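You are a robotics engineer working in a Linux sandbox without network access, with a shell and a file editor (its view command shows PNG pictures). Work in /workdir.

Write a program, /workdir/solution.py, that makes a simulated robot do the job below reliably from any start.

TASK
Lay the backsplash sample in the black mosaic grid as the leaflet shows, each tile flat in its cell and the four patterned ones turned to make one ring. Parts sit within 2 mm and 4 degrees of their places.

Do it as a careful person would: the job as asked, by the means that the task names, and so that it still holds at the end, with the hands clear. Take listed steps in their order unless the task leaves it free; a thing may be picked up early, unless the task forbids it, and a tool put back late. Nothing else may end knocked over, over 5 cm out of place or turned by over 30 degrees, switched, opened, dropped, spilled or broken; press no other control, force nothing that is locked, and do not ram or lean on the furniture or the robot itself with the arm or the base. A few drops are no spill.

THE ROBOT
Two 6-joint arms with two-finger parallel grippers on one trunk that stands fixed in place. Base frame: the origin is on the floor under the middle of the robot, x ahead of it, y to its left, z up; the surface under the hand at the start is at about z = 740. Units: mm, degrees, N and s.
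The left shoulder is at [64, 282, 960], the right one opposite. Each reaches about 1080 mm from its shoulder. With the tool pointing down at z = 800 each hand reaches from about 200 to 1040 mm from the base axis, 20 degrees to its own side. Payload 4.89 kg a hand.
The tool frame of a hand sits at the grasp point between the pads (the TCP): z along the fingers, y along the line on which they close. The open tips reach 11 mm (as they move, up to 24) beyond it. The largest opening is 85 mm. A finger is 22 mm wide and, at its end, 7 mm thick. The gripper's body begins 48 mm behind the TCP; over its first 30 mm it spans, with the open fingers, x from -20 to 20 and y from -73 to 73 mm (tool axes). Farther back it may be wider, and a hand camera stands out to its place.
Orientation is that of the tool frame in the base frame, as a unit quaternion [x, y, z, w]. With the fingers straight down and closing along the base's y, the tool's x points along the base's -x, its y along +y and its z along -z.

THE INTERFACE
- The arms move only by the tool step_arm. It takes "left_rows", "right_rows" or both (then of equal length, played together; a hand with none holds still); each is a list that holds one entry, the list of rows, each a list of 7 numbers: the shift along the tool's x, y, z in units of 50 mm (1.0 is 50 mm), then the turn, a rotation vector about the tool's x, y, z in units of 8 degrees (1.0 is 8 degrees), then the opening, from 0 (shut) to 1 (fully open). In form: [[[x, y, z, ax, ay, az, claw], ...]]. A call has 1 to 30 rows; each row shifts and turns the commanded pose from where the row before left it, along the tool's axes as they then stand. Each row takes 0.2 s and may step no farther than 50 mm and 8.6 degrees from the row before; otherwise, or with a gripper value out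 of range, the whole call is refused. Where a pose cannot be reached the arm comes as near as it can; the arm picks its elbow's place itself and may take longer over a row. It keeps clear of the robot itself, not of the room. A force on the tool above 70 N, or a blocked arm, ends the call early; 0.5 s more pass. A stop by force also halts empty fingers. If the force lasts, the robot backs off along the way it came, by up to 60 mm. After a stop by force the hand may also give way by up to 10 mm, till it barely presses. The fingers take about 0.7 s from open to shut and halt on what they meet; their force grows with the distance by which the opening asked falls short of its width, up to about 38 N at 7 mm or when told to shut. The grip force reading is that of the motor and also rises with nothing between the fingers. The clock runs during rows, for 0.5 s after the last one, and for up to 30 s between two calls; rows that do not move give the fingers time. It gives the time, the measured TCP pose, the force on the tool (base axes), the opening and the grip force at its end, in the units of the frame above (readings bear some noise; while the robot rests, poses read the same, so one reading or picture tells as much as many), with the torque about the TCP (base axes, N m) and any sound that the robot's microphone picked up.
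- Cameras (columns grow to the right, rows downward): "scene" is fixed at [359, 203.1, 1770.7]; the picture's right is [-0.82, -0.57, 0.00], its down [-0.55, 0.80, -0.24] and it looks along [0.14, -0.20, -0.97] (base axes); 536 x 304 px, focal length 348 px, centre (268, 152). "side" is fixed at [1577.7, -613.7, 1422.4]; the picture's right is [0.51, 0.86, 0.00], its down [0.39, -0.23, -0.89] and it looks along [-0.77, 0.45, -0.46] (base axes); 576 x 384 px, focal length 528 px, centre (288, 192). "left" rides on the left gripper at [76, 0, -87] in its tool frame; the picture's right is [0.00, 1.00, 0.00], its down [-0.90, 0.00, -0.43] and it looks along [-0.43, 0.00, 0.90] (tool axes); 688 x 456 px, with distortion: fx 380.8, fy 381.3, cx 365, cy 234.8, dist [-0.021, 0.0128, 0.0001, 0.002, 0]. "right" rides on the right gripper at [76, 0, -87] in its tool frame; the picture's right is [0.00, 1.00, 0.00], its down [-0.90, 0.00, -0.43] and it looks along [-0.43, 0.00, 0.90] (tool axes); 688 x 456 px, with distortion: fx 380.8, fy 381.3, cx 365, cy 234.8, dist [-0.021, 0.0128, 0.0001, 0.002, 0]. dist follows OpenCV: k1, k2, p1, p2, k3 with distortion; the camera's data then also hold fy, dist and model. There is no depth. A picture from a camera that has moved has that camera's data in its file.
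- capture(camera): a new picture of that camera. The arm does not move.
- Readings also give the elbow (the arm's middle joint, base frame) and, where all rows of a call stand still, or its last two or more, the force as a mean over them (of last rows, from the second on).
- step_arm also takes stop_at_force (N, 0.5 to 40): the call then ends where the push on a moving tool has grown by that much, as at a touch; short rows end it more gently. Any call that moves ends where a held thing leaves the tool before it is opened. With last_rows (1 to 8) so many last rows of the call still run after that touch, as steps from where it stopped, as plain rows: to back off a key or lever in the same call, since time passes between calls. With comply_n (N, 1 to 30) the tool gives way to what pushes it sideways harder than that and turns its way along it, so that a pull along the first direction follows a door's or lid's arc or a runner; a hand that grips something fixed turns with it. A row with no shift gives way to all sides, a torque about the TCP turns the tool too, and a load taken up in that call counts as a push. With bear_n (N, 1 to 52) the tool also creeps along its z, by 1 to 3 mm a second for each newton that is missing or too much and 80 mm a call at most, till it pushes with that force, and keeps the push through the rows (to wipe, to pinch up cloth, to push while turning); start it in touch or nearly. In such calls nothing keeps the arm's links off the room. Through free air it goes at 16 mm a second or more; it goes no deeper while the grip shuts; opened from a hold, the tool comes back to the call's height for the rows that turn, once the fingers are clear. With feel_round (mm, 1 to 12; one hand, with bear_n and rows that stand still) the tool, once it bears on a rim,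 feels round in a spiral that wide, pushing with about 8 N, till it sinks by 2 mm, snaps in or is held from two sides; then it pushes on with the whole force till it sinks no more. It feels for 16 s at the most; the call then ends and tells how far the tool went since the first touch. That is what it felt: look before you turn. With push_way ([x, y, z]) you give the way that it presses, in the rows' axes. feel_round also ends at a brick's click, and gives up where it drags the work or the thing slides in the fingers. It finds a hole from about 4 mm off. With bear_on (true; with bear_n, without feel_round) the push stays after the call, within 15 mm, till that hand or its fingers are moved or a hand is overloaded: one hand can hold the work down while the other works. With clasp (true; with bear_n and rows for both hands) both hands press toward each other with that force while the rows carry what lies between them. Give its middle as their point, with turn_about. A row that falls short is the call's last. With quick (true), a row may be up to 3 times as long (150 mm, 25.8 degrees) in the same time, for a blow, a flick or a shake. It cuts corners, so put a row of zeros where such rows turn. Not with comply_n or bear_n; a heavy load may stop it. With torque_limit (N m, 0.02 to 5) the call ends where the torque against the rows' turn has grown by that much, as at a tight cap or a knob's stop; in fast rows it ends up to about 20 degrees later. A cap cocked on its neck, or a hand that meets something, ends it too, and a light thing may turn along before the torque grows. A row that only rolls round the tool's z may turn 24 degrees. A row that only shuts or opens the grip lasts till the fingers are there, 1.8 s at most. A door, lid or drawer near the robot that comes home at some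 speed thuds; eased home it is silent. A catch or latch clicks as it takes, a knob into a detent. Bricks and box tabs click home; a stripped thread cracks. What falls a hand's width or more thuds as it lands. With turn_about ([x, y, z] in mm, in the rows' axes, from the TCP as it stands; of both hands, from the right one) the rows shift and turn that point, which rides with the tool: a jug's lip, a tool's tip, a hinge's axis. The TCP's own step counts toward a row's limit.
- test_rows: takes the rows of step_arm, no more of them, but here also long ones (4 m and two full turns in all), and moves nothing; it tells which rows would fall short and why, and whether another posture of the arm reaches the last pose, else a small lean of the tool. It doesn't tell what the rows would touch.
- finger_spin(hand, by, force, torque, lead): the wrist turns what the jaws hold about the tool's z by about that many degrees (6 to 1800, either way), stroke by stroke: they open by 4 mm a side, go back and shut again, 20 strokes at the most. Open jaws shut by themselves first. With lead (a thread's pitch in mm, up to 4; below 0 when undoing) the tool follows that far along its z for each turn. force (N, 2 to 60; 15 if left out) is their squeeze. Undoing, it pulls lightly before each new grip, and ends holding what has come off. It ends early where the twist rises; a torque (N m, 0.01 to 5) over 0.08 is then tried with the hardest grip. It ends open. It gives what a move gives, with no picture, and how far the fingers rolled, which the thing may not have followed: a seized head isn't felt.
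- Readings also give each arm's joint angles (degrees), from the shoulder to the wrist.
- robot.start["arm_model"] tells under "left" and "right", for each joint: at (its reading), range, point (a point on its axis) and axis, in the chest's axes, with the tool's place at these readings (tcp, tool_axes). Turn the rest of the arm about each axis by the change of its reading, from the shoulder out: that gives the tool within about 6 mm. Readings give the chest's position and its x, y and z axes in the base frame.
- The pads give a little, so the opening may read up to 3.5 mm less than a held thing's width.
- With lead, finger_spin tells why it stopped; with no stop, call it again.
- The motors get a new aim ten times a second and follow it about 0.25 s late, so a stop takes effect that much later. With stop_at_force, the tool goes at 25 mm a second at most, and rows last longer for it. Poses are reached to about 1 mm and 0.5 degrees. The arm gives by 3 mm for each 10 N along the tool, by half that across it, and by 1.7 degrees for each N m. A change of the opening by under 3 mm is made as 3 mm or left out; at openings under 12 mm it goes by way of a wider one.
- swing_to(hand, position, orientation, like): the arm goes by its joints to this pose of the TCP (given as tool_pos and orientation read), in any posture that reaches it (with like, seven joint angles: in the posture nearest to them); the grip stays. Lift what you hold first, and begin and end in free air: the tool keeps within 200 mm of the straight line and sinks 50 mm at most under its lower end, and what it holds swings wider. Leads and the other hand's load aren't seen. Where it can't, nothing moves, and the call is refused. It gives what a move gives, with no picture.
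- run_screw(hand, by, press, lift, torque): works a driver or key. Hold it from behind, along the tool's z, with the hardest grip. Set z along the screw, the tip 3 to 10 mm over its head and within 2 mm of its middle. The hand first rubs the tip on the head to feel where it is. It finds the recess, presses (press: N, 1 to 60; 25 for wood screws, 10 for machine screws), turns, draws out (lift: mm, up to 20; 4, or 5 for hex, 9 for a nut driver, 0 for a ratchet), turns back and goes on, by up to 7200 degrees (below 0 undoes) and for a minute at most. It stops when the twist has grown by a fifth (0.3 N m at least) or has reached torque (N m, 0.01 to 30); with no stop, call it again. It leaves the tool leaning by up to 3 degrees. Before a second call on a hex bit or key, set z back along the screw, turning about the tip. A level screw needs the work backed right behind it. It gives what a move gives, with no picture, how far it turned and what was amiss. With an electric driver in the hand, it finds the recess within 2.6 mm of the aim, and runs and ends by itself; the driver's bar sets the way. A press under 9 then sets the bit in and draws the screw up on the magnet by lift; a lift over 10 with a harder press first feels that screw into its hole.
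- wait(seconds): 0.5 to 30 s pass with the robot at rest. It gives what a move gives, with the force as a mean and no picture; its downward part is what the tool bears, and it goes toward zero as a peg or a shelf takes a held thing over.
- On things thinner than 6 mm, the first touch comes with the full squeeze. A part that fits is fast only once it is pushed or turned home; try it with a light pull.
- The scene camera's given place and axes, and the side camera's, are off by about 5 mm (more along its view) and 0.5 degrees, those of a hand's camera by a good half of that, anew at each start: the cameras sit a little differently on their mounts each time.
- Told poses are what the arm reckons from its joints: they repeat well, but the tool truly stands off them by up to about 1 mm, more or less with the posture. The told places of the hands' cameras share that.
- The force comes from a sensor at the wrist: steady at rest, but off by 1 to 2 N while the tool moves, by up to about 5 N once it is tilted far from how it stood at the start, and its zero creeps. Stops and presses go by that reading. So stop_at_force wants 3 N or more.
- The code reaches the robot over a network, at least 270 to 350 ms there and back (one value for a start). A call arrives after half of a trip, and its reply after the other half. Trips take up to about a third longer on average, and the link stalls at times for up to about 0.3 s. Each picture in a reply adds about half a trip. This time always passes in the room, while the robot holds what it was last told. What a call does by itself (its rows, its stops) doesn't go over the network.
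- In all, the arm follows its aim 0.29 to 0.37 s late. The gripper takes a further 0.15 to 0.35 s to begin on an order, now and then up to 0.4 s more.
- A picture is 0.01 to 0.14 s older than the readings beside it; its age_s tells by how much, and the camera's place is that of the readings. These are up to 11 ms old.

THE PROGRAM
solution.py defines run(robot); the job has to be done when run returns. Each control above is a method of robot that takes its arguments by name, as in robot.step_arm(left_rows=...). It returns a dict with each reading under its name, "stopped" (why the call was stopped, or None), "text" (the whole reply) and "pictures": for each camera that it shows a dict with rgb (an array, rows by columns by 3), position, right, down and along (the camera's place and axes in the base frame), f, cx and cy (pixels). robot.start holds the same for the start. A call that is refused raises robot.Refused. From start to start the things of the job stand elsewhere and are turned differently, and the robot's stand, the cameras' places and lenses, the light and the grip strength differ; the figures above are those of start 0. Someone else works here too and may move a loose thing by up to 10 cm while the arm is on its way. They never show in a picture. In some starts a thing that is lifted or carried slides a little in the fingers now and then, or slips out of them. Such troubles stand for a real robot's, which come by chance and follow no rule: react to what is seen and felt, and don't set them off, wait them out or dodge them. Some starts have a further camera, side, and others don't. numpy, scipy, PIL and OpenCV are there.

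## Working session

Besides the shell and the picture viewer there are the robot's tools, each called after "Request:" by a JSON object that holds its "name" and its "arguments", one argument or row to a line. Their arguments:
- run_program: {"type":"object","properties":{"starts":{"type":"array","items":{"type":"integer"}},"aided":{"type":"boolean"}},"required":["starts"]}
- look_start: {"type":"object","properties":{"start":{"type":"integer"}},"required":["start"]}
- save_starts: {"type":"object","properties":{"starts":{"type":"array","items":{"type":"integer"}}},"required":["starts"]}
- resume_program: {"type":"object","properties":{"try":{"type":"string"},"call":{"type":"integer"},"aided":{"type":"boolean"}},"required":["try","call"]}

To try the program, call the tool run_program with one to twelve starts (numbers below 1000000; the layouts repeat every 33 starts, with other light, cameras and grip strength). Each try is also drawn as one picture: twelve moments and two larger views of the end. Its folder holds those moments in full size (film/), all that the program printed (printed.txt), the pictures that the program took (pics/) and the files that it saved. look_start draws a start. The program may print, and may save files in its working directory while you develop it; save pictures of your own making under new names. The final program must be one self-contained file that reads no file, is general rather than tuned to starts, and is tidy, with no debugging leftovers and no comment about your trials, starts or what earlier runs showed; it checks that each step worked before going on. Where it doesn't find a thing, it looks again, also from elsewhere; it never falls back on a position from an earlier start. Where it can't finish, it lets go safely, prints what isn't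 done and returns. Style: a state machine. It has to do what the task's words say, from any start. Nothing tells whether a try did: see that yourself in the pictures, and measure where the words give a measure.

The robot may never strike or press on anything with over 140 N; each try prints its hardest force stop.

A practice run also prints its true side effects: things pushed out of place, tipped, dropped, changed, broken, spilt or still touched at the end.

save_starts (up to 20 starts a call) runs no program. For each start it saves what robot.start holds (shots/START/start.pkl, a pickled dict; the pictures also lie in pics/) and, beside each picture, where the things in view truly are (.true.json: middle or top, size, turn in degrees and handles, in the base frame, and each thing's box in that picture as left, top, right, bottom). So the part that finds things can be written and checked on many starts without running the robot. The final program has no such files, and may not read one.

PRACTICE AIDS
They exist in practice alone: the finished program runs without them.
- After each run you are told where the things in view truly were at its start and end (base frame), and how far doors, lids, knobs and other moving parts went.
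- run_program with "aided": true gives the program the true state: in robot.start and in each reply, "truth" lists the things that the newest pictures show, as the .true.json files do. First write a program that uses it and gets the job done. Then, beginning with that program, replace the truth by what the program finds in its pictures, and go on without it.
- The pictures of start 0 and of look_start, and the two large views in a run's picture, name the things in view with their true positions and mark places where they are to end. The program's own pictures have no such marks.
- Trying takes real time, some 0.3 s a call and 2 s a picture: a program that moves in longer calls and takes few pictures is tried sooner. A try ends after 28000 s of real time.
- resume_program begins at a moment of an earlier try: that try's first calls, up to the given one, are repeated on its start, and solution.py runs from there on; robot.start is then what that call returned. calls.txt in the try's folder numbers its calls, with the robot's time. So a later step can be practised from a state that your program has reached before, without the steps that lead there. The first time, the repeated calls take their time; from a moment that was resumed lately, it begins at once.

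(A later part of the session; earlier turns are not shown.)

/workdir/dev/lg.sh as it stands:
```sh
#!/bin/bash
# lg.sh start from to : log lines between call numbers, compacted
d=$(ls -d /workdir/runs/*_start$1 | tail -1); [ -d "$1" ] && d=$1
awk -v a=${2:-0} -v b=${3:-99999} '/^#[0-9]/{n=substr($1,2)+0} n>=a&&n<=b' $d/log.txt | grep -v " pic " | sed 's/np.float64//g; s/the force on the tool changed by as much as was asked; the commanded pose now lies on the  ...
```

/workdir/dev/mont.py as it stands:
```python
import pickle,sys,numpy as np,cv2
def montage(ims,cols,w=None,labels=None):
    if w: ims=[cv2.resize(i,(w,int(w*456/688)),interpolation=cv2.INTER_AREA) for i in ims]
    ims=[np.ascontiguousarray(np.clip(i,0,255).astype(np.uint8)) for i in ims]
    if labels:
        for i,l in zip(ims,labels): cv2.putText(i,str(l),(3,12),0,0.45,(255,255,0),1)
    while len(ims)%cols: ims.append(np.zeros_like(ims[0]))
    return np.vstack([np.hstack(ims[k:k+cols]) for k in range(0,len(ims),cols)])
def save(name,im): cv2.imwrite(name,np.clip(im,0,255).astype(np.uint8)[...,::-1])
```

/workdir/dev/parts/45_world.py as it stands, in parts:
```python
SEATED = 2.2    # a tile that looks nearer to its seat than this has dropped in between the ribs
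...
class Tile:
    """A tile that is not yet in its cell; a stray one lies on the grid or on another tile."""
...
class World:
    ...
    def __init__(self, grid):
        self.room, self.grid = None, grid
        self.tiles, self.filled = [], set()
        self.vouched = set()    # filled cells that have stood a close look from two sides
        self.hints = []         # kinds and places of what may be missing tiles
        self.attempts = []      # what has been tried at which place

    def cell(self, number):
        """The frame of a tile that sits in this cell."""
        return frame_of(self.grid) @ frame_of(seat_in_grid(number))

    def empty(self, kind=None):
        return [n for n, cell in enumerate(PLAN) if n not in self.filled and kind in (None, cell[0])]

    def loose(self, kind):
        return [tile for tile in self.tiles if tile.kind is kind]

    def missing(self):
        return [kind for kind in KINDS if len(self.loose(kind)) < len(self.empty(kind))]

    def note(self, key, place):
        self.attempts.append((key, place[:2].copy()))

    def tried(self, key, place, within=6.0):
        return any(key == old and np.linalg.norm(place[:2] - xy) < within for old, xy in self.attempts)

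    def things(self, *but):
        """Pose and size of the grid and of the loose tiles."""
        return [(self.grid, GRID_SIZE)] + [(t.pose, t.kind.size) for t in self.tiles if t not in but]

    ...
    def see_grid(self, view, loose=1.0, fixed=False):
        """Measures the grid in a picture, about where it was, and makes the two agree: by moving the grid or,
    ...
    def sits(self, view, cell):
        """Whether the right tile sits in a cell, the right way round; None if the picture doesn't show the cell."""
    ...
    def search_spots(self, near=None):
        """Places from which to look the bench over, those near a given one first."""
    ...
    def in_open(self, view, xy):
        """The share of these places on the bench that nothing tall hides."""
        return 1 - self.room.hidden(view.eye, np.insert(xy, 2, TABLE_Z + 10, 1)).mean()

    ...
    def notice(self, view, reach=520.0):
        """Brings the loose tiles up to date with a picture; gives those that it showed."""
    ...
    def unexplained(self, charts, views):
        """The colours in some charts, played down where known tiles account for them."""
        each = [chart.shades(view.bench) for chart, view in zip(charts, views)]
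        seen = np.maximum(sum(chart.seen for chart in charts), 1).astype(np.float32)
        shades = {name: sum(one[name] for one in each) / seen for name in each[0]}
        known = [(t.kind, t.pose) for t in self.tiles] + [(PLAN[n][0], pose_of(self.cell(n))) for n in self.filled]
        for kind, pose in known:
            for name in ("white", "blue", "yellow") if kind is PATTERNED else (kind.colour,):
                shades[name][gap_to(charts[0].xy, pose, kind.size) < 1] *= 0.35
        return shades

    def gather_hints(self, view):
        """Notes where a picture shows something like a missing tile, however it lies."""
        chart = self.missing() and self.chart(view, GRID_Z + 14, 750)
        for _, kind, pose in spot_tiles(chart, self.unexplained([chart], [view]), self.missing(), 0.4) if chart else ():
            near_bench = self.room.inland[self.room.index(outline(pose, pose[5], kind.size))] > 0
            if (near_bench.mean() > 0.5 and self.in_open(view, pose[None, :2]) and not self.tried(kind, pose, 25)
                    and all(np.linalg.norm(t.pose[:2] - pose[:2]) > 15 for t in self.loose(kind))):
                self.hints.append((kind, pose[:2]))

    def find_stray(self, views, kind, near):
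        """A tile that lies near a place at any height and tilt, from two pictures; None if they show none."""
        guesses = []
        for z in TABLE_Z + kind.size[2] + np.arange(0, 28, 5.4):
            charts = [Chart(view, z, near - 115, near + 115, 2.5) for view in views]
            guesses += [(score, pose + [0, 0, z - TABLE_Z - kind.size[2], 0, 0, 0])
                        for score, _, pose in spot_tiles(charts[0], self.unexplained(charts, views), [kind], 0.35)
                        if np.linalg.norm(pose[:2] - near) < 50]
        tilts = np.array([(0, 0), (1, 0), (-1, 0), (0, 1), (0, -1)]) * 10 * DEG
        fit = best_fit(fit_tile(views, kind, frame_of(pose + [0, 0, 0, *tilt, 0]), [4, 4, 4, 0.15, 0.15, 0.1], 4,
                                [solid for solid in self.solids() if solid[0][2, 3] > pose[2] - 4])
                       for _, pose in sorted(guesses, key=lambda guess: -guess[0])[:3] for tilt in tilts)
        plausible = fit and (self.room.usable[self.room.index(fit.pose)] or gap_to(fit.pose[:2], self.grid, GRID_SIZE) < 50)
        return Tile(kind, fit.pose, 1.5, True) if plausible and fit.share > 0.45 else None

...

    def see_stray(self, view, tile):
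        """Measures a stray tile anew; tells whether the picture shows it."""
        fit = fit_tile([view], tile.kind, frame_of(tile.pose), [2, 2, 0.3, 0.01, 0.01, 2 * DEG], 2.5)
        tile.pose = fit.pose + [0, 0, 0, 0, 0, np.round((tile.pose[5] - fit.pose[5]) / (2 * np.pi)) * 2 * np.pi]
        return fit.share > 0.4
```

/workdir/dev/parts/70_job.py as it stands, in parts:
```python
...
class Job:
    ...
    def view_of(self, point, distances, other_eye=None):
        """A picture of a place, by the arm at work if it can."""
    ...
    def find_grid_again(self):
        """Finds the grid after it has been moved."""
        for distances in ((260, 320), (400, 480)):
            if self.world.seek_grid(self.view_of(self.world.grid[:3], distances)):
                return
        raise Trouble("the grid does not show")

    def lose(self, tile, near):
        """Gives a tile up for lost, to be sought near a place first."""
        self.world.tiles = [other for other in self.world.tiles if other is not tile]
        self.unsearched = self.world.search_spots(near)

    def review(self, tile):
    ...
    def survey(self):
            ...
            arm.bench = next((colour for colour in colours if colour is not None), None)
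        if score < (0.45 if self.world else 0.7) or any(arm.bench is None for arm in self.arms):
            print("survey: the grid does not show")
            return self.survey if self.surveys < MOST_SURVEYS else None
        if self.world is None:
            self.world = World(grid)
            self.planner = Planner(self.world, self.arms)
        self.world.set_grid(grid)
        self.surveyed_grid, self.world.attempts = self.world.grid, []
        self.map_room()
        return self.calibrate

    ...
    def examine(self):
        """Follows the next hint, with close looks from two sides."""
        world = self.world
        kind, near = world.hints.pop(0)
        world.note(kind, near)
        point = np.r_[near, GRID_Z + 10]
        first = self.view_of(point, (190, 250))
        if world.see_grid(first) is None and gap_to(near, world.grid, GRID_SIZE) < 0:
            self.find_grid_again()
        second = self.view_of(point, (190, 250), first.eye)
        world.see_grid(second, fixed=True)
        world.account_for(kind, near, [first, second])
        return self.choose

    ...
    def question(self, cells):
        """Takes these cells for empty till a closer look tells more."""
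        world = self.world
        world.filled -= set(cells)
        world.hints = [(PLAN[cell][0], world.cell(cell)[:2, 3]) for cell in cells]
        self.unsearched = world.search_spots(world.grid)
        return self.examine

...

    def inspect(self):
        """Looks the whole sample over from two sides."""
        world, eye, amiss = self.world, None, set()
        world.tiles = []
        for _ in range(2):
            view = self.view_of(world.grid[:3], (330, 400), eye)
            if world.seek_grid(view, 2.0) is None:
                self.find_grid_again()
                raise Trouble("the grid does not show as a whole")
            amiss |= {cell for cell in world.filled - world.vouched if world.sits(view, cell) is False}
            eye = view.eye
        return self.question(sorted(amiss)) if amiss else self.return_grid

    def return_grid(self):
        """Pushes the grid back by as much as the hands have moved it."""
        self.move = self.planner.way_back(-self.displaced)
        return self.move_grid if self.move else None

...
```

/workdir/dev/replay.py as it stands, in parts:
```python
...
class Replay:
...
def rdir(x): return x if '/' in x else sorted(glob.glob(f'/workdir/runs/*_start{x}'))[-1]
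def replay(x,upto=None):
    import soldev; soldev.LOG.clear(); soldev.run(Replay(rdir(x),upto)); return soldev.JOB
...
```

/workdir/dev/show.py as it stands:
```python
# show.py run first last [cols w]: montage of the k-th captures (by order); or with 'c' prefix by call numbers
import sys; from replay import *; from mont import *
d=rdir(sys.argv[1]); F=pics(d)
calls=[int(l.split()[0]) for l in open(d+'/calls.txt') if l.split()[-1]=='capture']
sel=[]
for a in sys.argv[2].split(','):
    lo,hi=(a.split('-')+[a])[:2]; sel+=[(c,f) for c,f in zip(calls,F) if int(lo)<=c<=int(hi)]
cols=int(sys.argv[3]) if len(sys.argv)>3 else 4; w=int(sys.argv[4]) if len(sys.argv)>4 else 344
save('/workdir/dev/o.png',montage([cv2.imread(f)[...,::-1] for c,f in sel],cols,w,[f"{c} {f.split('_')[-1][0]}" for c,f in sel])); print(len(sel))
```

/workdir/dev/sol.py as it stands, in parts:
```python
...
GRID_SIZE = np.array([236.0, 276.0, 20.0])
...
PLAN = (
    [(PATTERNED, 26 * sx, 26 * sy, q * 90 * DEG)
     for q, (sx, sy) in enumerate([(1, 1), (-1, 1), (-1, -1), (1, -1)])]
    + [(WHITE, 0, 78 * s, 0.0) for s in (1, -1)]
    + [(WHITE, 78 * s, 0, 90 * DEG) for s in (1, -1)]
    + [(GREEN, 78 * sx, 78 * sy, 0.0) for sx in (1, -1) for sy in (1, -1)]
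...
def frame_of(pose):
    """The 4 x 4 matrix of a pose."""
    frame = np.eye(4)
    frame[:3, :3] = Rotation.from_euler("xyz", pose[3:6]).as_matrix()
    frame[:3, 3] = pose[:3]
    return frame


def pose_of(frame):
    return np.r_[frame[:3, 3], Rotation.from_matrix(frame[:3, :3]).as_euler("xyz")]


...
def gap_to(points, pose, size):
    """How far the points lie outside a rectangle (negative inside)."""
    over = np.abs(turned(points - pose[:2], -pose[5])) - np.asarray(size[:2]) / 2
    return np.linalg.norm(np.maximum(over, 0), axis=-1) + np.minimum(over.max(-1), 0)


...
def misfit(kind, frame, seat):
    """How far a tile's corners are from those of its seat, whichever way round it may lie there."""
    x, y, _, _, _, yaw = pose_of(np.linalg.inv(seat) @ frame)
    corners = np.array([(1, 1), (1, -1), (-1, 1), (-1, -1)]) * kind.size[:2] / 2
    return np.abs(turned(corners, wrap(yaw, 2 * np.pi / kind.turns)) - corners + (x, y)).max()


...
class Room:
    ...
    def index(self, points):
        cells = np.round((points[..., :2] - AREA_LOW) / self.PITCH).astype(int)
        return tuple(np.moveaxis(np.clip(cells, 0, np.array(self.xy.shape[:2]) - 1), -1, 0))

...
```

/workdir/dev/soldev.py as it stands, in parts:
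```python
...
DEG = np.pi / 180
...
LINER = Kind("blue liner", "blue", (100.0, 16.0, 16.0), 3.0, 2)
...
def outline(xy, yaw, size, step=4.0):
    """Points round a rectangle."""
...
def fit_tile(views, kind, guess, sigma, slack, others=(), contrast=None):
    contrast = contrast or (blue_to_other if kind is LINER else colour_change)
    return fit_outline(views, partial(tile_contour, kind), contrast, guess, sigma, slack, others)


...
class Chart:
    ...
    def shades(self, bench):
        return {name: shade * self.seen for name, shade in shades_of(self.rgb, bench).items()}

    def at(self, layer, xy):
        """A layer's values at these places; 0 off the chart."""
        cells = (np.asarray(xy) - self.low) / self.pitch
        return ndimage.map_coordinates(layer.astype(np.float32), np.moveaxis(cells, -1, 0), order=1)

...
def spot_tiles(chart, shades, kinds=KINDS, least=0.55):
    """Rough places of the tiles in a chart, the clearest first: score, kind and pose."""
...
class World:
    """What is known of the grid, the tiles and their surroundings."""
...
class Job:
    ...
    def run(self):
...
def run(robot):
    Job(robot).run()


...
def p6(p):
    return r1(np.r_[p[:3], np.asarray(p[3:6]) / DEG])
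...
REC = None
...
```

```bash
cd /workdir/dev; ls ../runs/016_start6 ../runs/016_start6/film; ./lg.sh 6 0 9999 200 | awk '/FAULT|TROUBLE|EXAMINE|SEARCH|stray|STRAY|SURVEY|MOVE_GRID|INSPECT|sits .* (False|None)|PUT_BACK|SET_DOWN|LOOK_CL|RETURN/' | cut -c1-170
```

```text
../runs/016_start6:
calls.pkl
calls.txt
film
film.png
log.txt
pics
printed.txt
solution.py

../runs/016_start6/film:
00_0s.png
01_57s.png
02_90s.png
03_162s.png
04_226s.png
05_321s.png
06_491s.png
07_689s.png
08_894s.png
09_1047s.png
10_1226s.png
11_1399s.png
#0 t=0 SURVEY 
#46 t=100 MOVE_GRID Drag None ('left' 'hook' 4 180) [774.3 -42.4 778.7 0.9] shift [-84.0 -1.3]
  FAULT drop at [804.1 -8.4 812.6 0.4 0.2 91.8]
  TROUBLE the patterned tile left the hand
#75 t=181 SEARCH [804.0 -8.0]['patterned']
#78 t=184 EXAMINE [('patterned' [805.0 -10.0])]
   sits 3 False mis 7.6 true off [-0.5 7.0 3.0] 1 tilt 6
   stray [803.8 -8.5 762.3 5.5 -1.7 1.4] err [-0.2 0.5 -0.7] -0.6 tilt 6
#84 t=195 PICK patterned STRAY [803.8 -8.5 762.3 5.5 -1.7 1.4] ('left' 1 0) open 60.0 cost 0 -> cell 3
   see_stray True [803.9 -8.9 762.5 5.7 -1.5 1.4] err [-0.1 0.1 -0.5] -0.6 tilt 6
  FAULT drop at [804.9 -12.6 812.3 -0.0 -4.3 91.2]
  TROUBLE the patterned tile left the hand
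#97 t=219 SEARCH [805.0 -13.0]['patterned']
#100 t=222 SEARCH [779.0 -43.0]['patterned']
#103 t=227 SEARCH [830.0 -160.0]['patterned']
#106 t=233 SEARCH [1010.0 0.0]['patterned']
#109 t=239 SEARCH [850.0 200.0]['patterned']
#112 t=244 SEARCH [650.0 180.0]['patterned']
#115 t=250 SEARCH [930.0 -300.0]['patterned']
#118 t=257 SEARCH [730.0 -320.0]['patterned']
#121 t=262 SEARCH [990.0 300.0]['patterned']
#124 t=271 SEARCH [1090.0 -240.0]['patterned']
#127 t=277 SEARCH [970.0 -480.0]['patterned']
  FAULT drop at [801.4 7.4 812.0 0.0 0.1 -13.6]
  TROUBLE the patterned tile left the hand
#142 t=312 SEARCH [802.0 7.0]['patterned']
#145 t=315 EXAMINE [('patterned' [800.0 22.0])]
#151 t=326 SEARCH [779.0 -43.0]['patterned']
#154 t=331 SEARCH [830.0 -160.0]['patterned']
#157 t=336 SEARCH [850.0 200.0]['patterned']
#160 t=341 EXAMINE [('patterned' [785.0 -188.0])]
   stray None
#166 t=353 SEARCH [1010.0 0.0]['patterned']
#169 t=361 SEARCH [650.0 180.0]['patterned']
#172 t=367 SEARCH [930.0 -300.0]['patterned']
#175 t=373 SEARCH [730.0 -320.0]['patterned']
#178 t=378 SEARCH [990.0 300.0]['patterned']
#181 t=385 SEARCH [1090.0 -240.0]['patterned']
#184 t=391 SEARCH [970.0 -480.0]['patterned']
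  TROUBLE the right hand did not come to its place
#235 t=475 SURVEY 
#257 t=526 SEARCH [910.0 -320.0]['patterned']
#260 t=552 SEARCH [850.0 200.0]['patterned']
#263 t=559 EXAMINE [('patterned' [808.0 25.0])]
   stray [805.2 25.5 765.7 -13.4 -0.1 8.6] err [0.2 0.5 -0.3] -0.4 tilt 13
#269 t=570 PICK patterned STRAY [805.2 25.5 765.7 -13.4 -0.1 8.6] ('left' 3 -7) open 60.0 cost 4 -> cell 1
   see_stray True [804.2 24.6 765.6 -13.1 0.0 9.2] err [-0.8 -0.4 -0.4] 0.2 tilt 13
  FAULT drop at [797.8 -138.2 810.8 0.2 -0.1 0.3]
  TROUBLE the long white tile left the hand
#339 t=694 SEARCH [798.0 -138.0]['long white']
#342 t=696 EXAMINE [('long white' [820.0 -138.0]) ('long white' [1052.0 38.0])]
   stray [818.4 -138.3 764.9 0.2 -0.6 -0.2] err [0.4 -0.3 -0.1] -0.2
#348 t=706 PICK long white STRAY [818.4 -138.3 764.9 0.2 -0.6 -0.2] ('right' 0 0) open 60.0 cost 0 -> cell 7
   see_stray True [818.3 -138.0 765.0 0.1 -0.2 -0.1] err [0.3 -0.0 -0.0] -0.1
  FAULT miss by [6.9 -0.8] 0
   sits 5 False mis 7.6 true off [6.3 -0.7 3.0] 0 tilt 6
#383 t=761 EXAMINE [('long white' [860.0 -41.0])]
   sits 5 False mis 7.5 true off [6.3 -0.4 3.0] 0 tilt 6
   stray [867.1 -41.9 763.0 -6.6 -0.2 90.5] err [1.1 0.1 0.0] -0.5 tilt 6
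#397 t=784 EXAMINE [('long white' [860.0 -42.0])]
  FAULT miss by [-4.0 7.6] 0
   sits 11 False mis 3.2 true off [-0.6 3.0 3.0] 0 tilt 6
#438 t=849 EXAMINE [('green' [861.0 -119.0])]
   sits 11 False mis 3.8 true off [-0.6 3.2 3.0] 0 tilt 6
   stray [861.0 -115.9 763.1 4.5 4.3 0.9] err [1.0 0.1 0.1] -0.1 tilt 6
#452 t=873 EXAMINE [('green' [860.0 -121.0])]
  FAULT miss by [0.6 -3.1] 0
  FAULT drop at [861.4 -152.0 811.2 0.2 -0.1 103.0]
  TROUBLE the blue liner tile left the hand
#576 t=1095 SEARCH [861.0 -152.0]['blue liner']
  FAULT drop at [879.2 -122.7 811.4 -0.0 -0.3 -74.7]
  TROUBLE the blue liner tile left the hand
#591 t=1122 SEARCH [879.0 -123.0]['blue liner']
#594 t=1125 EXAMINE [('blue liner' [858.0 -132.0]) ('blue liner' [955.0 -350.0])]
   stray [856.7 -129.7 772.6 0.1 -0.3 110.4] err [0.7 0.3 -0.4] -0.6 tilt 90
#600 t=1135 PICK blue liner STRAY [856.7 -129.7 772.6 0.1 -0.3 110.4] ('right' 0 0) open 28.0 cost 0 -> cell 15
   see_stray True [856.1 -129.0 772.6 0.1 -0.0 110.4] err [0.1 1.0 -0.4] -0.6 tilt 90
#619 t=1166 MOVE_GRID Shove None ('right' 'shove' 0 1 0) [783.2 -179.0 755.2 90.6] shift [-0.9 83.0]
  FAULT drop at [793.1 -268.4 810.7 0.0 -0.1 28.7]
  TROUBLE the blue liner tile left the hand
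#643 t=1208 SEARCH [793.0 -268.0]['blue liner']
  FAULT miss by [-3.9 6.2] -3
   sits 13 False mis 3.4 true off [2.6 -103.7 0.0] 0 tilt 90
#684 t=1277 EXAMINE [('blue liner' [893.0 82.0])]
   sits 13 False mis 5.4 true off [2.4 -103.8 0.0] -0 tilt 90
   stray [894.0 87.4 766.2 4.8 -2.8 90.0] err [-2.0 109.4 3.2] -1.0 tilt 90
#690 t=1284 PICK blue liner STRAY [894.0 87.4 766.2 4.8 -2.8 90.0] ('left' 0 0) open 28.0 cost 22 -> cell 13
   see_stray True [894.3 86.1 766.1 4.9 -2.8 89.7] err [-1.7 108.1 3.1] -1.3 tilt 90
#708 t=1316 INSPECT 
   sits 12 None mis None true off [0.4 -0.5 0.0] -0
   sits 15 None mis None true off [0.6 -0.6 0.0] -0 tilt 90
   sits 8 None mis None true off [0.6 0.0 0.0] 0
   sits 12 None mis None true off [0.1 -0.4 0.0] 0
#714 t=1326 RETURN_GRID 
#714 t=1326 MOVE_GRID Shove None ('left' 'shove' 0 -1 0) [778.5 165.2 755.2 -89.1] shift [1.3 -79.2]
#726 t=1347 INSPECT 
   sits 12 None mis None true off [0.0 0.1 0.0] -0
   sits 15 None mis None true off [0.6 0.6 0.0] -0 tilt 90
   sits 10 None mis None true off [0.4 0.1 0.0] -0
   sits 14 None mis None true off [0.0 -0.1 0.0] -0
#732 t=1356 RETURN_GRID 
#732 t=1356 MOVE_GRID Shove None ('left' 'shove' 1 0 0) [625.7 -40.0 755.2 1.4] shift [88.8 2.1]
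#744 t=1384 INSPECT 
   sits 15 None mis None true off [0.7 0.1 0.0] -1 tilt 90
   sits 12 None mis None true off [-0.6 -0.9 0.0] 0
   sits 14 None mis None true off [-0.8 0.0 0.0] -1
#750 t=1393 RETURN_GRID 
```

```bash
cd /workdir/dev; ./lg.sh 6 142 236 190 | grep -v "SEARCH\|notice 0 known" | head -80; python3 show.py 6 99,144,147,150 2 500
```

```text
#142 t=312 RECOVER 
   notice 5 known [2 4 4 4] errs [('p' (1.7))]
#145 t=315 EXAMINE [('patterned' [800.0 22.0])]
   grid [778.5 -42.7 750.0 -0.0 -0.1 91.2] n 468 share 0.72 err [-0.5 -0.7 0.0] 0.2
   grid [778.5 -42.5 750.0 -0.0 0.0 91.2] n 768 share 0.87 err [-0.5 -0.5 -0.0] 0.2
   notice 1 known [2 4 4 4] errs []
   notice 1 known [2 4 4 4] errs []
   sits 3 True mis 0.4 true off [1.0 0.2 0.0] -0
   sits 3 True mis 0.5 true off [1.0 0.2 0.0] -0
   notice 6 known [2 4 4 4] errs []
   notice 5 known [2 4 4 4] errs []
   notice 4 known [2 4 4 4] errs []
#160 t=341 EXAMINE [('patterned' [785.0 -188.0])]
   grid [778.5 -42.3 750.2 0.1 0.0 91.2] n 326 share 0.92 err [-0.5 -0.3 0.2] 0.2
   grid [778.3 -42.7 750.0 -0.1 -0.1 91.2] n 199 share 0.89 err [-0.7 -0.7 0.0] 0.2
   notice 1 known [2 4 4 4] errs []
   notice 4 known [2 4 4 4] errs []
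   stray None
   notice 3 known [2 4 4 4] errs [('b' (220.9))]
   notice 1 known [2 4 4 4] errs []
   notice 6 known [2 4 4 4] errs [('b' (220.8))]
   notice 4 known [2 4 4 4] errs [('b' (1.8))]
   notice 3 known [2 4 4 4] errs []
   notice 3 known [2 4 4 4] errs [('b' (221.2))]
   notice 2 known [2 4 4 4] errs [('b' (221.2))]
#187 t=397 PICK patterned [848.6 -222.1 745.0 89.6] ('right' 3 0) open 60.0 cost 0 -> cell 0
   notice 1 known [2 4 4 4] errs []
   regrasp [849.6 -222.2 764.2 -0.8] open 60.0 cost 0 err [0.6 0.8 0.0] 0.2
   settled #194 off [0.3 0.2 -0.5 0.2 0.2 -0.1]
   feel -0.1 at [850.0 -222.0 764.1 0.2 0.2 -0.9] F [-0.2 -0.6 0.3]
#197 t=420 CARRY 
   held True [-0.4 0.3 -19.7 0.0 0.4 -0.0] err [0.4 0.4 -0.3] 0.0
   grid [779.6 -42.5 750.1 -0.1 0.0 90.9] n 387 share 0.81 err [0.6 -0.5 0.1] -0.1
#200 t=424 LAY 
  TROUBLE the right hand did not come to its place
#205 t=432 RECOVER 
#206 t=433 CARRY 
   held True [-0.6 0.2 -18.6 0.2 -6.3 -0.2] err [0.5 0.3 -0.6] -0.6 tilt 6
   grid [781.4 -42.6 749.9 -0.1 0.0 90.6] n 383 share 0.82 err [0.4 -0.6 -0.1] -0.4
#209 t=435 LAY 
   settled #213 off [-0.2 0.3 0.3 0.0 0.1 0.2]
   feel 0.1 at [757.7 -16.7 782.5 -6.3 -0.2 1.1] F [-0.8 -0.4 1.6]
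#217 t=448 CHECK 
   grid [781.5 -42.5 750.0 -0.1 -0.0 90.7] n 584 share 0.85 err [0.5 -0.5 -0.0] -0.3
   sits 0 True mis 0.4 true off [-0.2 -0.2 0.0] 0
#218 t=448 PICK patterned [777.3 -207.1 745.0 -77.5] ('right' 0 0) open 60.0 cost 0 -> cell 2
   notice 1 known [1 4 4 4] errs []
   regrasp [778.5 -207.0 764.2 -78.0] open 60.0 cost 0 err [0.5 0.0 0.0] -0.0
   settled #223 off [0.3 0.2 0.1 0.1 0.1 -0.2]
   feel -0.1 at [778.8 -206.9 764.1 0.1 0.1 -78.2] F [0.5 -0.1 0.6]
#226 t=464 CARRY 
   held True [0.5 0.2 -19.5 0.0 -0.4 0.0] err [0.5 0.7 -0.8] -0.4
   grid [781.8 -42.3 749.8 0.0 -0.0 90.6] n 414 share 0.86 err [0.8 -0.3 -0.2] -0.4
#229 t=466 LAY 
   settled #230 off [0.0 -0.6 0.2 -0.4 -0.3 0.0]
   feel 0.3 at [807.9 -68.4 781.6 -0.3 0.2 -89.4] F [-0.2 -0.8 1.2]
#234 t=475 CHECK 
   grid [781.7 -42.1 750.0 0.0 -0.0 90.7] n 546 share 0.86 err [0.7 -0.1 -0.0] -0.3
   sits 2 True mis 0.3 true off [0.0 -1.2 0.0] 0
#235 t=475 SURVEY Traceback (most recent call last):
  File "/workdir/dev/show.py", line 9, in <module>
    save('/workdir/dev/o.png',montage([cv2.imread(f)[...,::-1] for c,f in sel],cols,w,[f"{c} {f.split('_')[-1][0]}" for c,f in sel])); print(len(sel))
                              ~~~~~~~^^^^^^^^^^^^^^^^^^^^^^^^^^^^^^^^^^^^^^^^^^^^^^^^^^^^^^^^^^^^^^^^^^^^^^^^^^^^^^^^^^^^^^^^^^^^^^^
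  File "/workdir/dev/mont.py", line 8, in montage
    return np.vstack([np.hstack(ims[k:k+cols]) for k in range(0,len(ims),cols)])
           ~~~~~~~~~^^^^^^^^^^^^^^^^^^^^^^^^^^^^^^^^^^^^^^^^^^^^^^^^^^^^^^^^^^^^
    return _nx.concatenate(arrs, 0, dtype=dtype, casting=casting)
           ~~~~~~~~~~~~~~~^^^^^^^^^^^^^^^^^^^^^^^^^^^^^^^^^^^^^^^
ValueError: need at least one array to concatenate
```

View /workdir/dev/o.png

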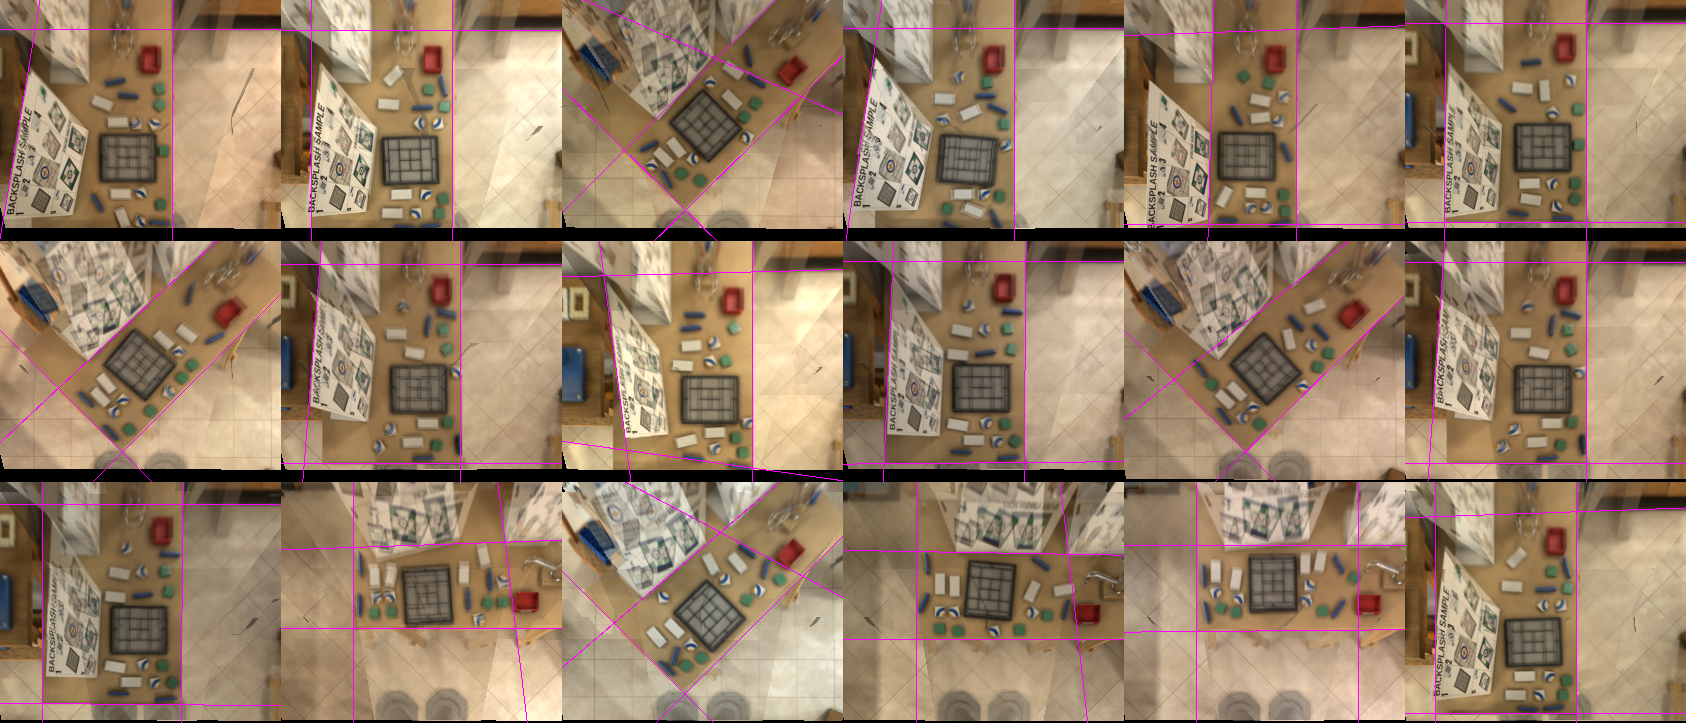

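```bash
cd /workdir/dev; python3 - <<'EOF'
p='parts/45_world.py'; s=open(p).read()
def sub(a,b,cnt=1):
    global s
    assert s.count(a)==cnt,(a,s.count(a)); s=s.replace(a,b)
def between(a,b,new):
    global s
    i=s.index(a); j=s.index(b,i) if b else len(s); s=s[:i]+new+s[j:]
between('''        plausible = fit and''','    def see_stray','''        if fit is None or fit.share < 0.45:
            return None
        known = any(other is kind and np.linalg.norm(pose[:3] - fit.pose[:3]) < 7 for other, pose in self.known())
        at_hand = self.room.usable[self.room.index(fit.pose)] or gap_to(fit.pose[:2], self.grid, GRID_SIZE) < 50
        return Tile(kind, fit.pose, 1.5, True) if at_hand and not known else None

    def account_for(self, kind, near, views):
        """Settles, from two pictures of a place, whether a tile lies loose there, sits in a cell or lies astray."""
        for view in views:
            self.notice(view)
        cells = [n for n in self.empty(kind) if np.linalg.norm(self.cell(n)[:2, 3] - near) < 40]
        seated = {n for n in cells if all(self.sits(view, n) for view in views)}
        self.filled |= seated
        stray = (kind in self.missing() or (cells and not seated)) and self.find_stray(views, kind, near)
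        if stray:
            own = {n for n in cells if misfit(kind, frame_of(stray.pose), self.cell(n)) < SEATED
                   and stray.pose[2] < self.cell(n)[2, 3] + 1.2}
            self.tiles += [] if own else [stray]
            self.filled |= own
        self.vouched |= self.filled & set(cells)

''')
sub('''        known = [(t.kind, t.pose) for t in self.tiles] + [(PLAN[n][0], pose_of(self.cell(n))) for n in self.filled]
        for kind, pose in known:''','''        for kind, pose in self.known():''')
sub('''    def things(self, *but):''','''    def known(self):
        """Kind and pose of every tile, loose or laid."""
        return [(t.kind, t.pose) for t in self.tiles] + [(PLAN[n][0], pose_of(self.cell(n))) for n in self.filled]

    def things(self, *but):''')
sub('''        self.attempts = []      # what has been tried at which place
''','''        self.attempts = []      # what has been tried at which place
        self.examined = []      # the hints that have been followed since a tile was last lost
''')
sub('''            if (near_bench.mean() > 0.5 and self.in_open(view, pose[None, :2]) and not self.tried(kind, pose, 25)
                    and all(np.linalg.norm(t.pose[:2] - pose[:2]) > 15 for t in self.loose(kind))):
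''','''            if near_bench.mean() > 0.5 and self.in_open(view, pose[None, :2]) and all(
                    other is not kind or np.linalg.norm(place[:2] - pose[:2]) > 12
                    for other, place in self.examined + self.known()):
''')
sub('''    def tried(self, key, place, within=6.0):
        return any(key == old and np.linalg.norm(place[:2] - xy) < within for old, xy in self.attempts)''','''    def tried(self, key, place):
        return any(key == old and np.linalg.norm(place[:2] - xy) < 6 for old, xy in self.attempts)''')
open(p,'w').write(s)
p='parts/70_job.py'; s=open(p).read()
sub("        world.note(kind, near)\n","        world.examined.append((kind, near))\n")
sub("        self.unsearched = self.world.search_spots(near)\n","        self.unsearched, self.world.examined = self.world.search_spots(near), []\n")
sub("        self.surveyed_grid, self.world.attempts = self.world.grid, []\n","        self.surveyed_grid, self.world.attempts, self.world.examined = self.world.grid, [], []\n")
between('    def inspect(self):','    def return_grid','''    def inspect(self):
        """Looks the whole sample over once more."""
        world, unseen, amiss = self.world, self.world.filled - self.world.vouched, []
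        world.tiles = []
        for _ in range(3):
            if unseen:
                view = self.view_of(np.mean([world.cell(cell)[:3, 3] for cell in unseen], 0), (330, 400))
                if world.see_grid(view, 2.0) is None:
                    self.find_grid_again()
                    continue
                verdicts = {cell: world.sits(view, cell) for cell in unseen}
                amiss += [cell for cell in unseen if verdicts[cell] is False]
                unseen = {cell for cell in unseen if verdicts[cell] is None}
        return self.question([*amiss, *unseen]) if amiss or unseen else self.return_grid

''')
open(p,'w').write(s)
EOF
cat > ev.sh <<'EOF'
#!/bin/bash
# ev.sh start|dir : notable events of a run
./lg.sh $1 0 9999 400 | awk '/FAULT|TROUBLE|EXAMINE|SEARCH|stray|STRAY|SURVEY|MOVE_GRID|DRAG_TILE|sits .* False|PUT_BACK|SET_DOWN|LOOK_CL|cell None|Traceback|Error|stop: [^TN]|held False|grid None/' | grep -v "^#0 " | sed 's/ 0.0 0.0//; s/ open.*-> / -> /' | cut -c1-${2:-150}
EOF
chmod +x ev.sh; ./ev.sh 9; echo; ./ev.sh 21
```

```text
#46 t=103 PICK blue liner [701.6 -58.3 748.0 72.2] ('left' 0 0) -> cell None
   #61 stop: stopped in row 4 (left hand): TOUCH [] [713.1 171.9 778.4] F [0.7 -1.5 -0.5] w 16.1
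#64 t=164 MOVE_GRID Drag None ('right' 'hook' 4 180) [790.4 -35.8 778.7 -0.6] shift [-99.0 1.0]
   #74 stop: stopped in row 6 (right hand): TOUCH [] [791.6 -36.1 779.7] F [0.4 0.3 0.7] w 0.0
  FAULT miss by [3.1 1.4] 0
  FAULT miss by [4.1 2.8] 0
   sits 4 False mis 4.1 true off [3.4 1.1 3.0] 2 tilt 6
#225 t=444 EXAMINE [('long white' [703.0 -35.0])]
   sits 4 False mis 3.8 true off [3.3 1.0 3.0] 2 tilt 6
   stray [705.3 -34.7 762.5 -5.7 -0.4 90.8] err [-0.7 -0.7 -0.5] -0.2 tilt 6
#231 t=452 DRAG_TILE Drag ('long white' [705.3 -34.7 762.5 -5.7 -0.4 90.8] True) ('left' 0 0 0) [705.3 -34.7 791.2 0.0 -0.0 -35.2] shift [-8.6 -1.0]
   #238 stop: stopped in row 5 (left hand): TOUCH [] [705.6 -34.6 792.8] F [-0.2 0.6 0.6] w 0.0
#241 t=475 EXAMINE [('long white' [701.0 -35.0])]
#301 t=574 DRAG_TILE Drag ('green' [976.8 -290.1 745.0 40.8] False) ('right' 0 0 15) [981.2 -289.4 775.7 14.9 2.1 8.1] shift [-28.2 10.3]
   #306 stop: stopped in row 6 (right hand): TOUCH [] [981.4 -289.8 776.1] F [-0.9 0.8 3.6] w 0.0
#312 t=596 PICK green [949.4 -279.0 745.0 40.8] ('right' 0 -7) -> cell None
  FAULT miss by [-1.2 5.3] -5
   sits 9 False mis 4.8 true off [0.4 3.9 3.0] -2 tilt 6
#351 t=667 EXAMINE [('green' [861.0 41.0])]
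   sits 9 False mis 5.4 true off [0.6 4.0 3.0] -2 tilt 6
   stray [861.1 44.7 763.3 7.0 1.3 -2.1] err [0.1 -0.3 0.3] 0.9 tilt 6
#357 t=674 DRAG_TILE Drag ('green' [861.1 44.7 763.3 7.0 1.3 -2.1] True) ('left' 0 0 0) [861.1 44.7 792.0 0.0 -0.0 -25.1] shift [-1.6 -9.6]
   #362 stop: stopped in row 6 (left hand): TOUCH [] [861.4 45.3 792.4] F [-0.7 1.1 2.1] w 0.0
#365 t=691 EXAMINE [('green' [860.0 40.0])]
  FAULT drop at [863.1 -43.4 811.0 0.2 0.1 79.0]
  TROUBLE the blue liner tile left the hand
#423 t=794 SEARCH [864.0 -43.0]['blue liner']
#426 t=798 EXAMINE [('blue liner' [862.0 -42.0]) ('blue liner' [660.0 -62.0]) ('blue liner' [662.0 22.0])]
   stray [862.5 -45.1 772.5 -2.3 -0.2 79.2] err [-0.5 -0.1 -0.5] 0.2
#432 t=806 PICK blue liner STRAY [862.5 -45.1 772.5 -2.3 -0.2 79.2] ('right' 0 0) -> cell 15
   see_stray True [862.9 -45.0 772.6 -2.3 -0.3 79.3] err [-0.1 0.0 -0.4] 0.3
#449 t=834 MOVE_GRID Shove None ('right' 'shove' 0 1 0) [778.8 -172.5 755.2 89.2] shift [1.1 83.0]
#461 t=855 PICK blue liner [853.8 -346.0 748.0 5.3] ('right' 0 0) -> cell None
  FAULT drop at [773.4 -262.3 811.9 -0.3 -0.2 36.0]
  TROUBLE the blue liner tile left the hand
#474 t=878 SEARCH [774.0 -263.0]['blue liner']
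#477 t=880 PICK blue liner [773.0 -262.8 748.0 38.1] ('right' 0 0) -> cell None
   sits 12 False mis 2.5 true off [-1.0 -1.1 0.0] 0
#518 t=952 EXAMINE [('blue liner' [671.0 88.0])]
   sits 11 False mis 2.2 true off [-1.6 0.3 0.0] 0
   sits 14 False mis 6.2 true off [-0.1 -0.4 0.0] 0
#530 t=973 EXAMINE [('green' [861.0 -45.0]) ('blue liner' [669.0 -15.0])]
#536 t=984 EXAMINE [('blue liner' [669.0 -15.0])]
#548 t=1005 MOVE_GRID Shove None ('left' 'shove' 0 -1 0) [786.4 171.4 755.2 -91.1] shift [-1.4 -77.7]
#566 t=1040 MOVE_GRID Shove None ('left' 'shove' 1 0 0) [627.3 -26.0 755.2 -0.9] shift [103.4 -1.6]

  FAULT miss by [2.5 7.6] 0
   sits 3 False mis 4.5 true off [-1.2 4.6 3.0] 2 tilt 6
#67 t=164 EXAMINE [('patterned' [654.0 -16.0])]
   sits 3 False mis 5.5 true off [-1.4 4.6 3.0] 2 tilt 6
   stray [653.7 -10.8 762.4 -0.2 4.7 -88.2] err [0.7 0.2 -0.6] -0.2 tilt 6
#73 t=172 PICK patterned STRAY [653.7 -10.8 762.4 -0.2 4.7 -88.2] ('left' 2 0) -> cell 3
   see_stray True [654.1 -10.1 762.4 -0.2 4.7 -87.7] err [1.1 0.9 -0.6] 0.3 tilt 6
#127 t=260 PICK long white [905.7 123.6 745.0 88.6] ('left' 2 0) -> cell None
#143 t=289 DRAG_TILE Drag ('patterned' [1039.9 84.7 745.0 -36.4] False) ('left' 0 -15 42) [1024.2 74.2 776.1 41.2 8.1 56.1] shift [-131.6 47.9]
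#146 t=294 DRAG_TILE Drag ('patterned' [1040.6 85.2 745.0 -35.7] False) ('left' 0 -15 42) [1025.0 74.6 776.1 41.2 8.1 56.2] shift [-131.6 47.9]
   #152 stop: stopped in row 6 (left hand): TOUCH [] [1024.7 75.1 775.5] F [-2.3 0.0 2.1] w 0.0
   #172 stop: stopped in row 3 (left hand): TOUCH [] [654.2 27.8 787.5] F [0.2 0.3 0.1] w 48.1
  FAULT miss by [-6.9 -2.8] 0
  FAULT miss by [-4.4 4.0] 0
   sits 9 False mis 3.4 true off [-3.7 1.3 3.0] -2 tilt 6
#322 t=594 EXAMINE [('green' [707.0 -68.0])]
   sits 9 False mis 3.4 true off [-3.6 1.6 3.0] -2 tilt 6
   stray [703.1 -68.0 762.7 3.5 2.7 -1.2] err [0.1 -1.0 -0.3] 0.8 tilt 6
#328 t=602 DRAG_TILE Drag ('green' [703.1 -68.0 762.7 3.5 2.7 -1.2] True) ('left' 0 0 0) [703.1 -68.0 791.4 0.0 -0.0 -37.2] shift [9.4 -1.6]
   #333 stop: stopped in row 5 (left hand): TOUCH [] [702.9 -68.6 793.2] F [-0.1 0.8 1.4] w 0.0
#336 t=617 EXAMINE [('green' [708.0 -69.0])]
  FAULT miss by [2.6 -1.9] 0
#380 t=691 DRAG_TILE Drag ('blue liner' [943.8 -33.0 748.0 169.7] False) ('left' 0 -7 26) [944.6 -25.9 782.1 23.1 -11.9 -27.1] shift [-68.9 -12.2]
#383 t=699 SEARCH [944.0 -33.0]['blue liner']
#386 t=702 DRAG_TILE Drag ('blue liner' [945.5 -33.9 748.0 173.4] False) ('left' 0 -7 26) [945.8 -26.8 782.1 23.1 -11.9 -27.1] shift [-65.8 -23.9]
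   #393 stop: stopped in row 6 (left hand): TOUCH [] [945.9 -26.4 782.9] F [-0.6 -0.1 1.5] w 0.0
#399 t=735 SEARCH [881.0 -57.0]['blue liner']
   #418 stop: stopped in row 5 (right hand): TOUCH [] [555.0 -102.8 790.4] F [1.0 -1.0 -0.2] w 15.9
#422 t=777 DRAG_TILE Drag ('blue liner' [1000.0 -127.5 748.0 75.0] False) ('right' 0 -7 26) [1006.3 -129.5 782.1 24.8 7.7 17.3] shift [-88.6 -15.6]
#425 t=782 DRAG_TILE Drag ('blue liner' [999.9 -126.0 748.0 75.5] False) ('right' 0 -7 26) [1006.2 -127.9 782.1 24.8 7.8 17.4] shift [-88.6 -15.6]
   #430 stop: stopped in row 6 (right hand): TOUCH [] [1006.5 -127.5 782.1] F [0.1 -1.0 1.1] w 0.0
```

```bash
cd /workdir/dev; cp soldev.py soldev016.py; cat > t12.py <<'EOF'
import soldev016 as M, replay, pickle, sys
from soldev016 import *
from mont import *
keep=[]
_n=World.notice
def notice(self,view,reach=520.0):
    if len(M.REC.calls)>=378: keep.append((len(M.REC.calls),view,reach))
    return _n(self,view,reach)
World.notice=notice
M.run(replay.Replay(replay.rdir('21'),402)); w=M.JOB.world
ims=[]
for n,v,reach in keep:
    chart=w.chart(v,750,reach); shades=chart.shades(v.bench); g=w.grid
    for score,kind,pose in spot_tiles(chart,shades,least=0.4):
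        if kind is not LINER: continue
        size=np.array(kind.size[:2]); edge,rim=outline(pose,pose[5],size+2),outline(pose,pose[5],size+22)
        rim=rim[(chart.at(chart.seen,rim)>0.5)&(gap_to(rim,g,GRID_SIZE)>0)]
        on=chart.at(shades['bench'],rim).mean() if len(rim)>=15 else 0
        fit=fit_tile([v],kind,frame_of(pose),[4,4,0.01,1e-4,1e-4,4*DEG],4,[])
        print(n,p6(pose),f'score {score:.2f} on {on:.2f} open {w.in_open(v,edge):.2f} seen {chart.at(chart.seen,edge).mean():.2f} share {fit.share:.2f} dist {np.linalg.norm(v.eye-pose[:3]):.0f}')
    ims.append(v.rgb.astype(np.uint8))
save('o.png',montage(ims,2,500,[str(k[0]) for k in keep]))
EOF
python3 t12.py
```

```text
 line 1776, in <genexpr>
    way = next((way for way in itertools.islice(ways, 6) if arm.can_follow(way)), None)
                                                            ~~~~~~~~~~~~~~^^^^^
  File "/workdir/dev/soldev016.py", line 1186, in can_follow
    reply = self.robot.test_rows(**{self.side + "_rows": [rows]})
  File "/workdir/dev/soldev016.py", line 2248, in call
    reply = getattr(self._r, name)(**k)
  File "/workdir/dev/replay.py", line 11, in call
    if self.k>=self.upto: raise End(f'end at {self.k}')
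                          ^^^^^^^^^^^^^^^^^^^^^^^^^^^^^
replay.End: end at 402

calls 402 pics 79 t 738 cpu 71
383 [1000.0, -125.0, 748.0, 0.0, 0.0, 75.0] score 0.98 on 0.97 open 1.00 seen 1.00 share 0.47 dist 256
383 [947.5, -35.0, 748.0, 0.0, 0.0, 175.0] score 0.94 on 0.99 open 1.00 seen 1.00 share 0.50 dist 218
386 [1000.0, -125.0, 748.0, 0.0, 0.0, 75.0] score 0.97 on 0.99 open 1.00 seen 1.00 share 0.44 dist 396
386 [947.5, -35.0, 748.0, 0.0, 0.0, 175.0] score 0.93 on 1.00 open 1.00 seen 1.00 share 0.84 dist 367
386 [677.5, 130.0, 748.0, 0.0, 0.0, 5.0] score 0.88 on 0.42 open 1.00 seen 0.86 share 0.29 dist 451
386 [700.0, -110.0, 748.0, 0.0, 0.0, 5.0] score 0.60 on 0.93 open 1.00 seen 0.78 share 0.00 dist 439
399 [1000.0, -127.5, 748.0, 0.0, 0.0, 75.0] score 0.99 on 1.00 open 1.00 seen 0.97 share 0.48 dist 294
399 [882.5, -57.5, 748.0, 0.0, 0.0, 175.0] score 0.95 on 0.99 open 1.00 seen 1.00 share 0.44 dist 263
402 [670.0, -110.0, 748.0, 0.0, 0.0, 0.0] score 1.00 on 0.58 open 1.00 seen 1.00 share 0.50 dist 440
402 [1000.0, -127.5, 748.0, 0.0, 0.0, 75.0] score 0.98 on 0.99 open 1.00 seen 1.00 share 0.50 dist 401
402 [882.5, -57.5, 748.0, 0.0, 0.0, 175.0] score 0.94 on 1.00 open 1.00 seen 1.00 share 0.75 dist 370
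402 [682.5, 132.5, 748.0, 0.0, 0.0, 175.0] score 0.64 on 0.57 open 1.00 seen 0.62 share 0.22 dist 445
```

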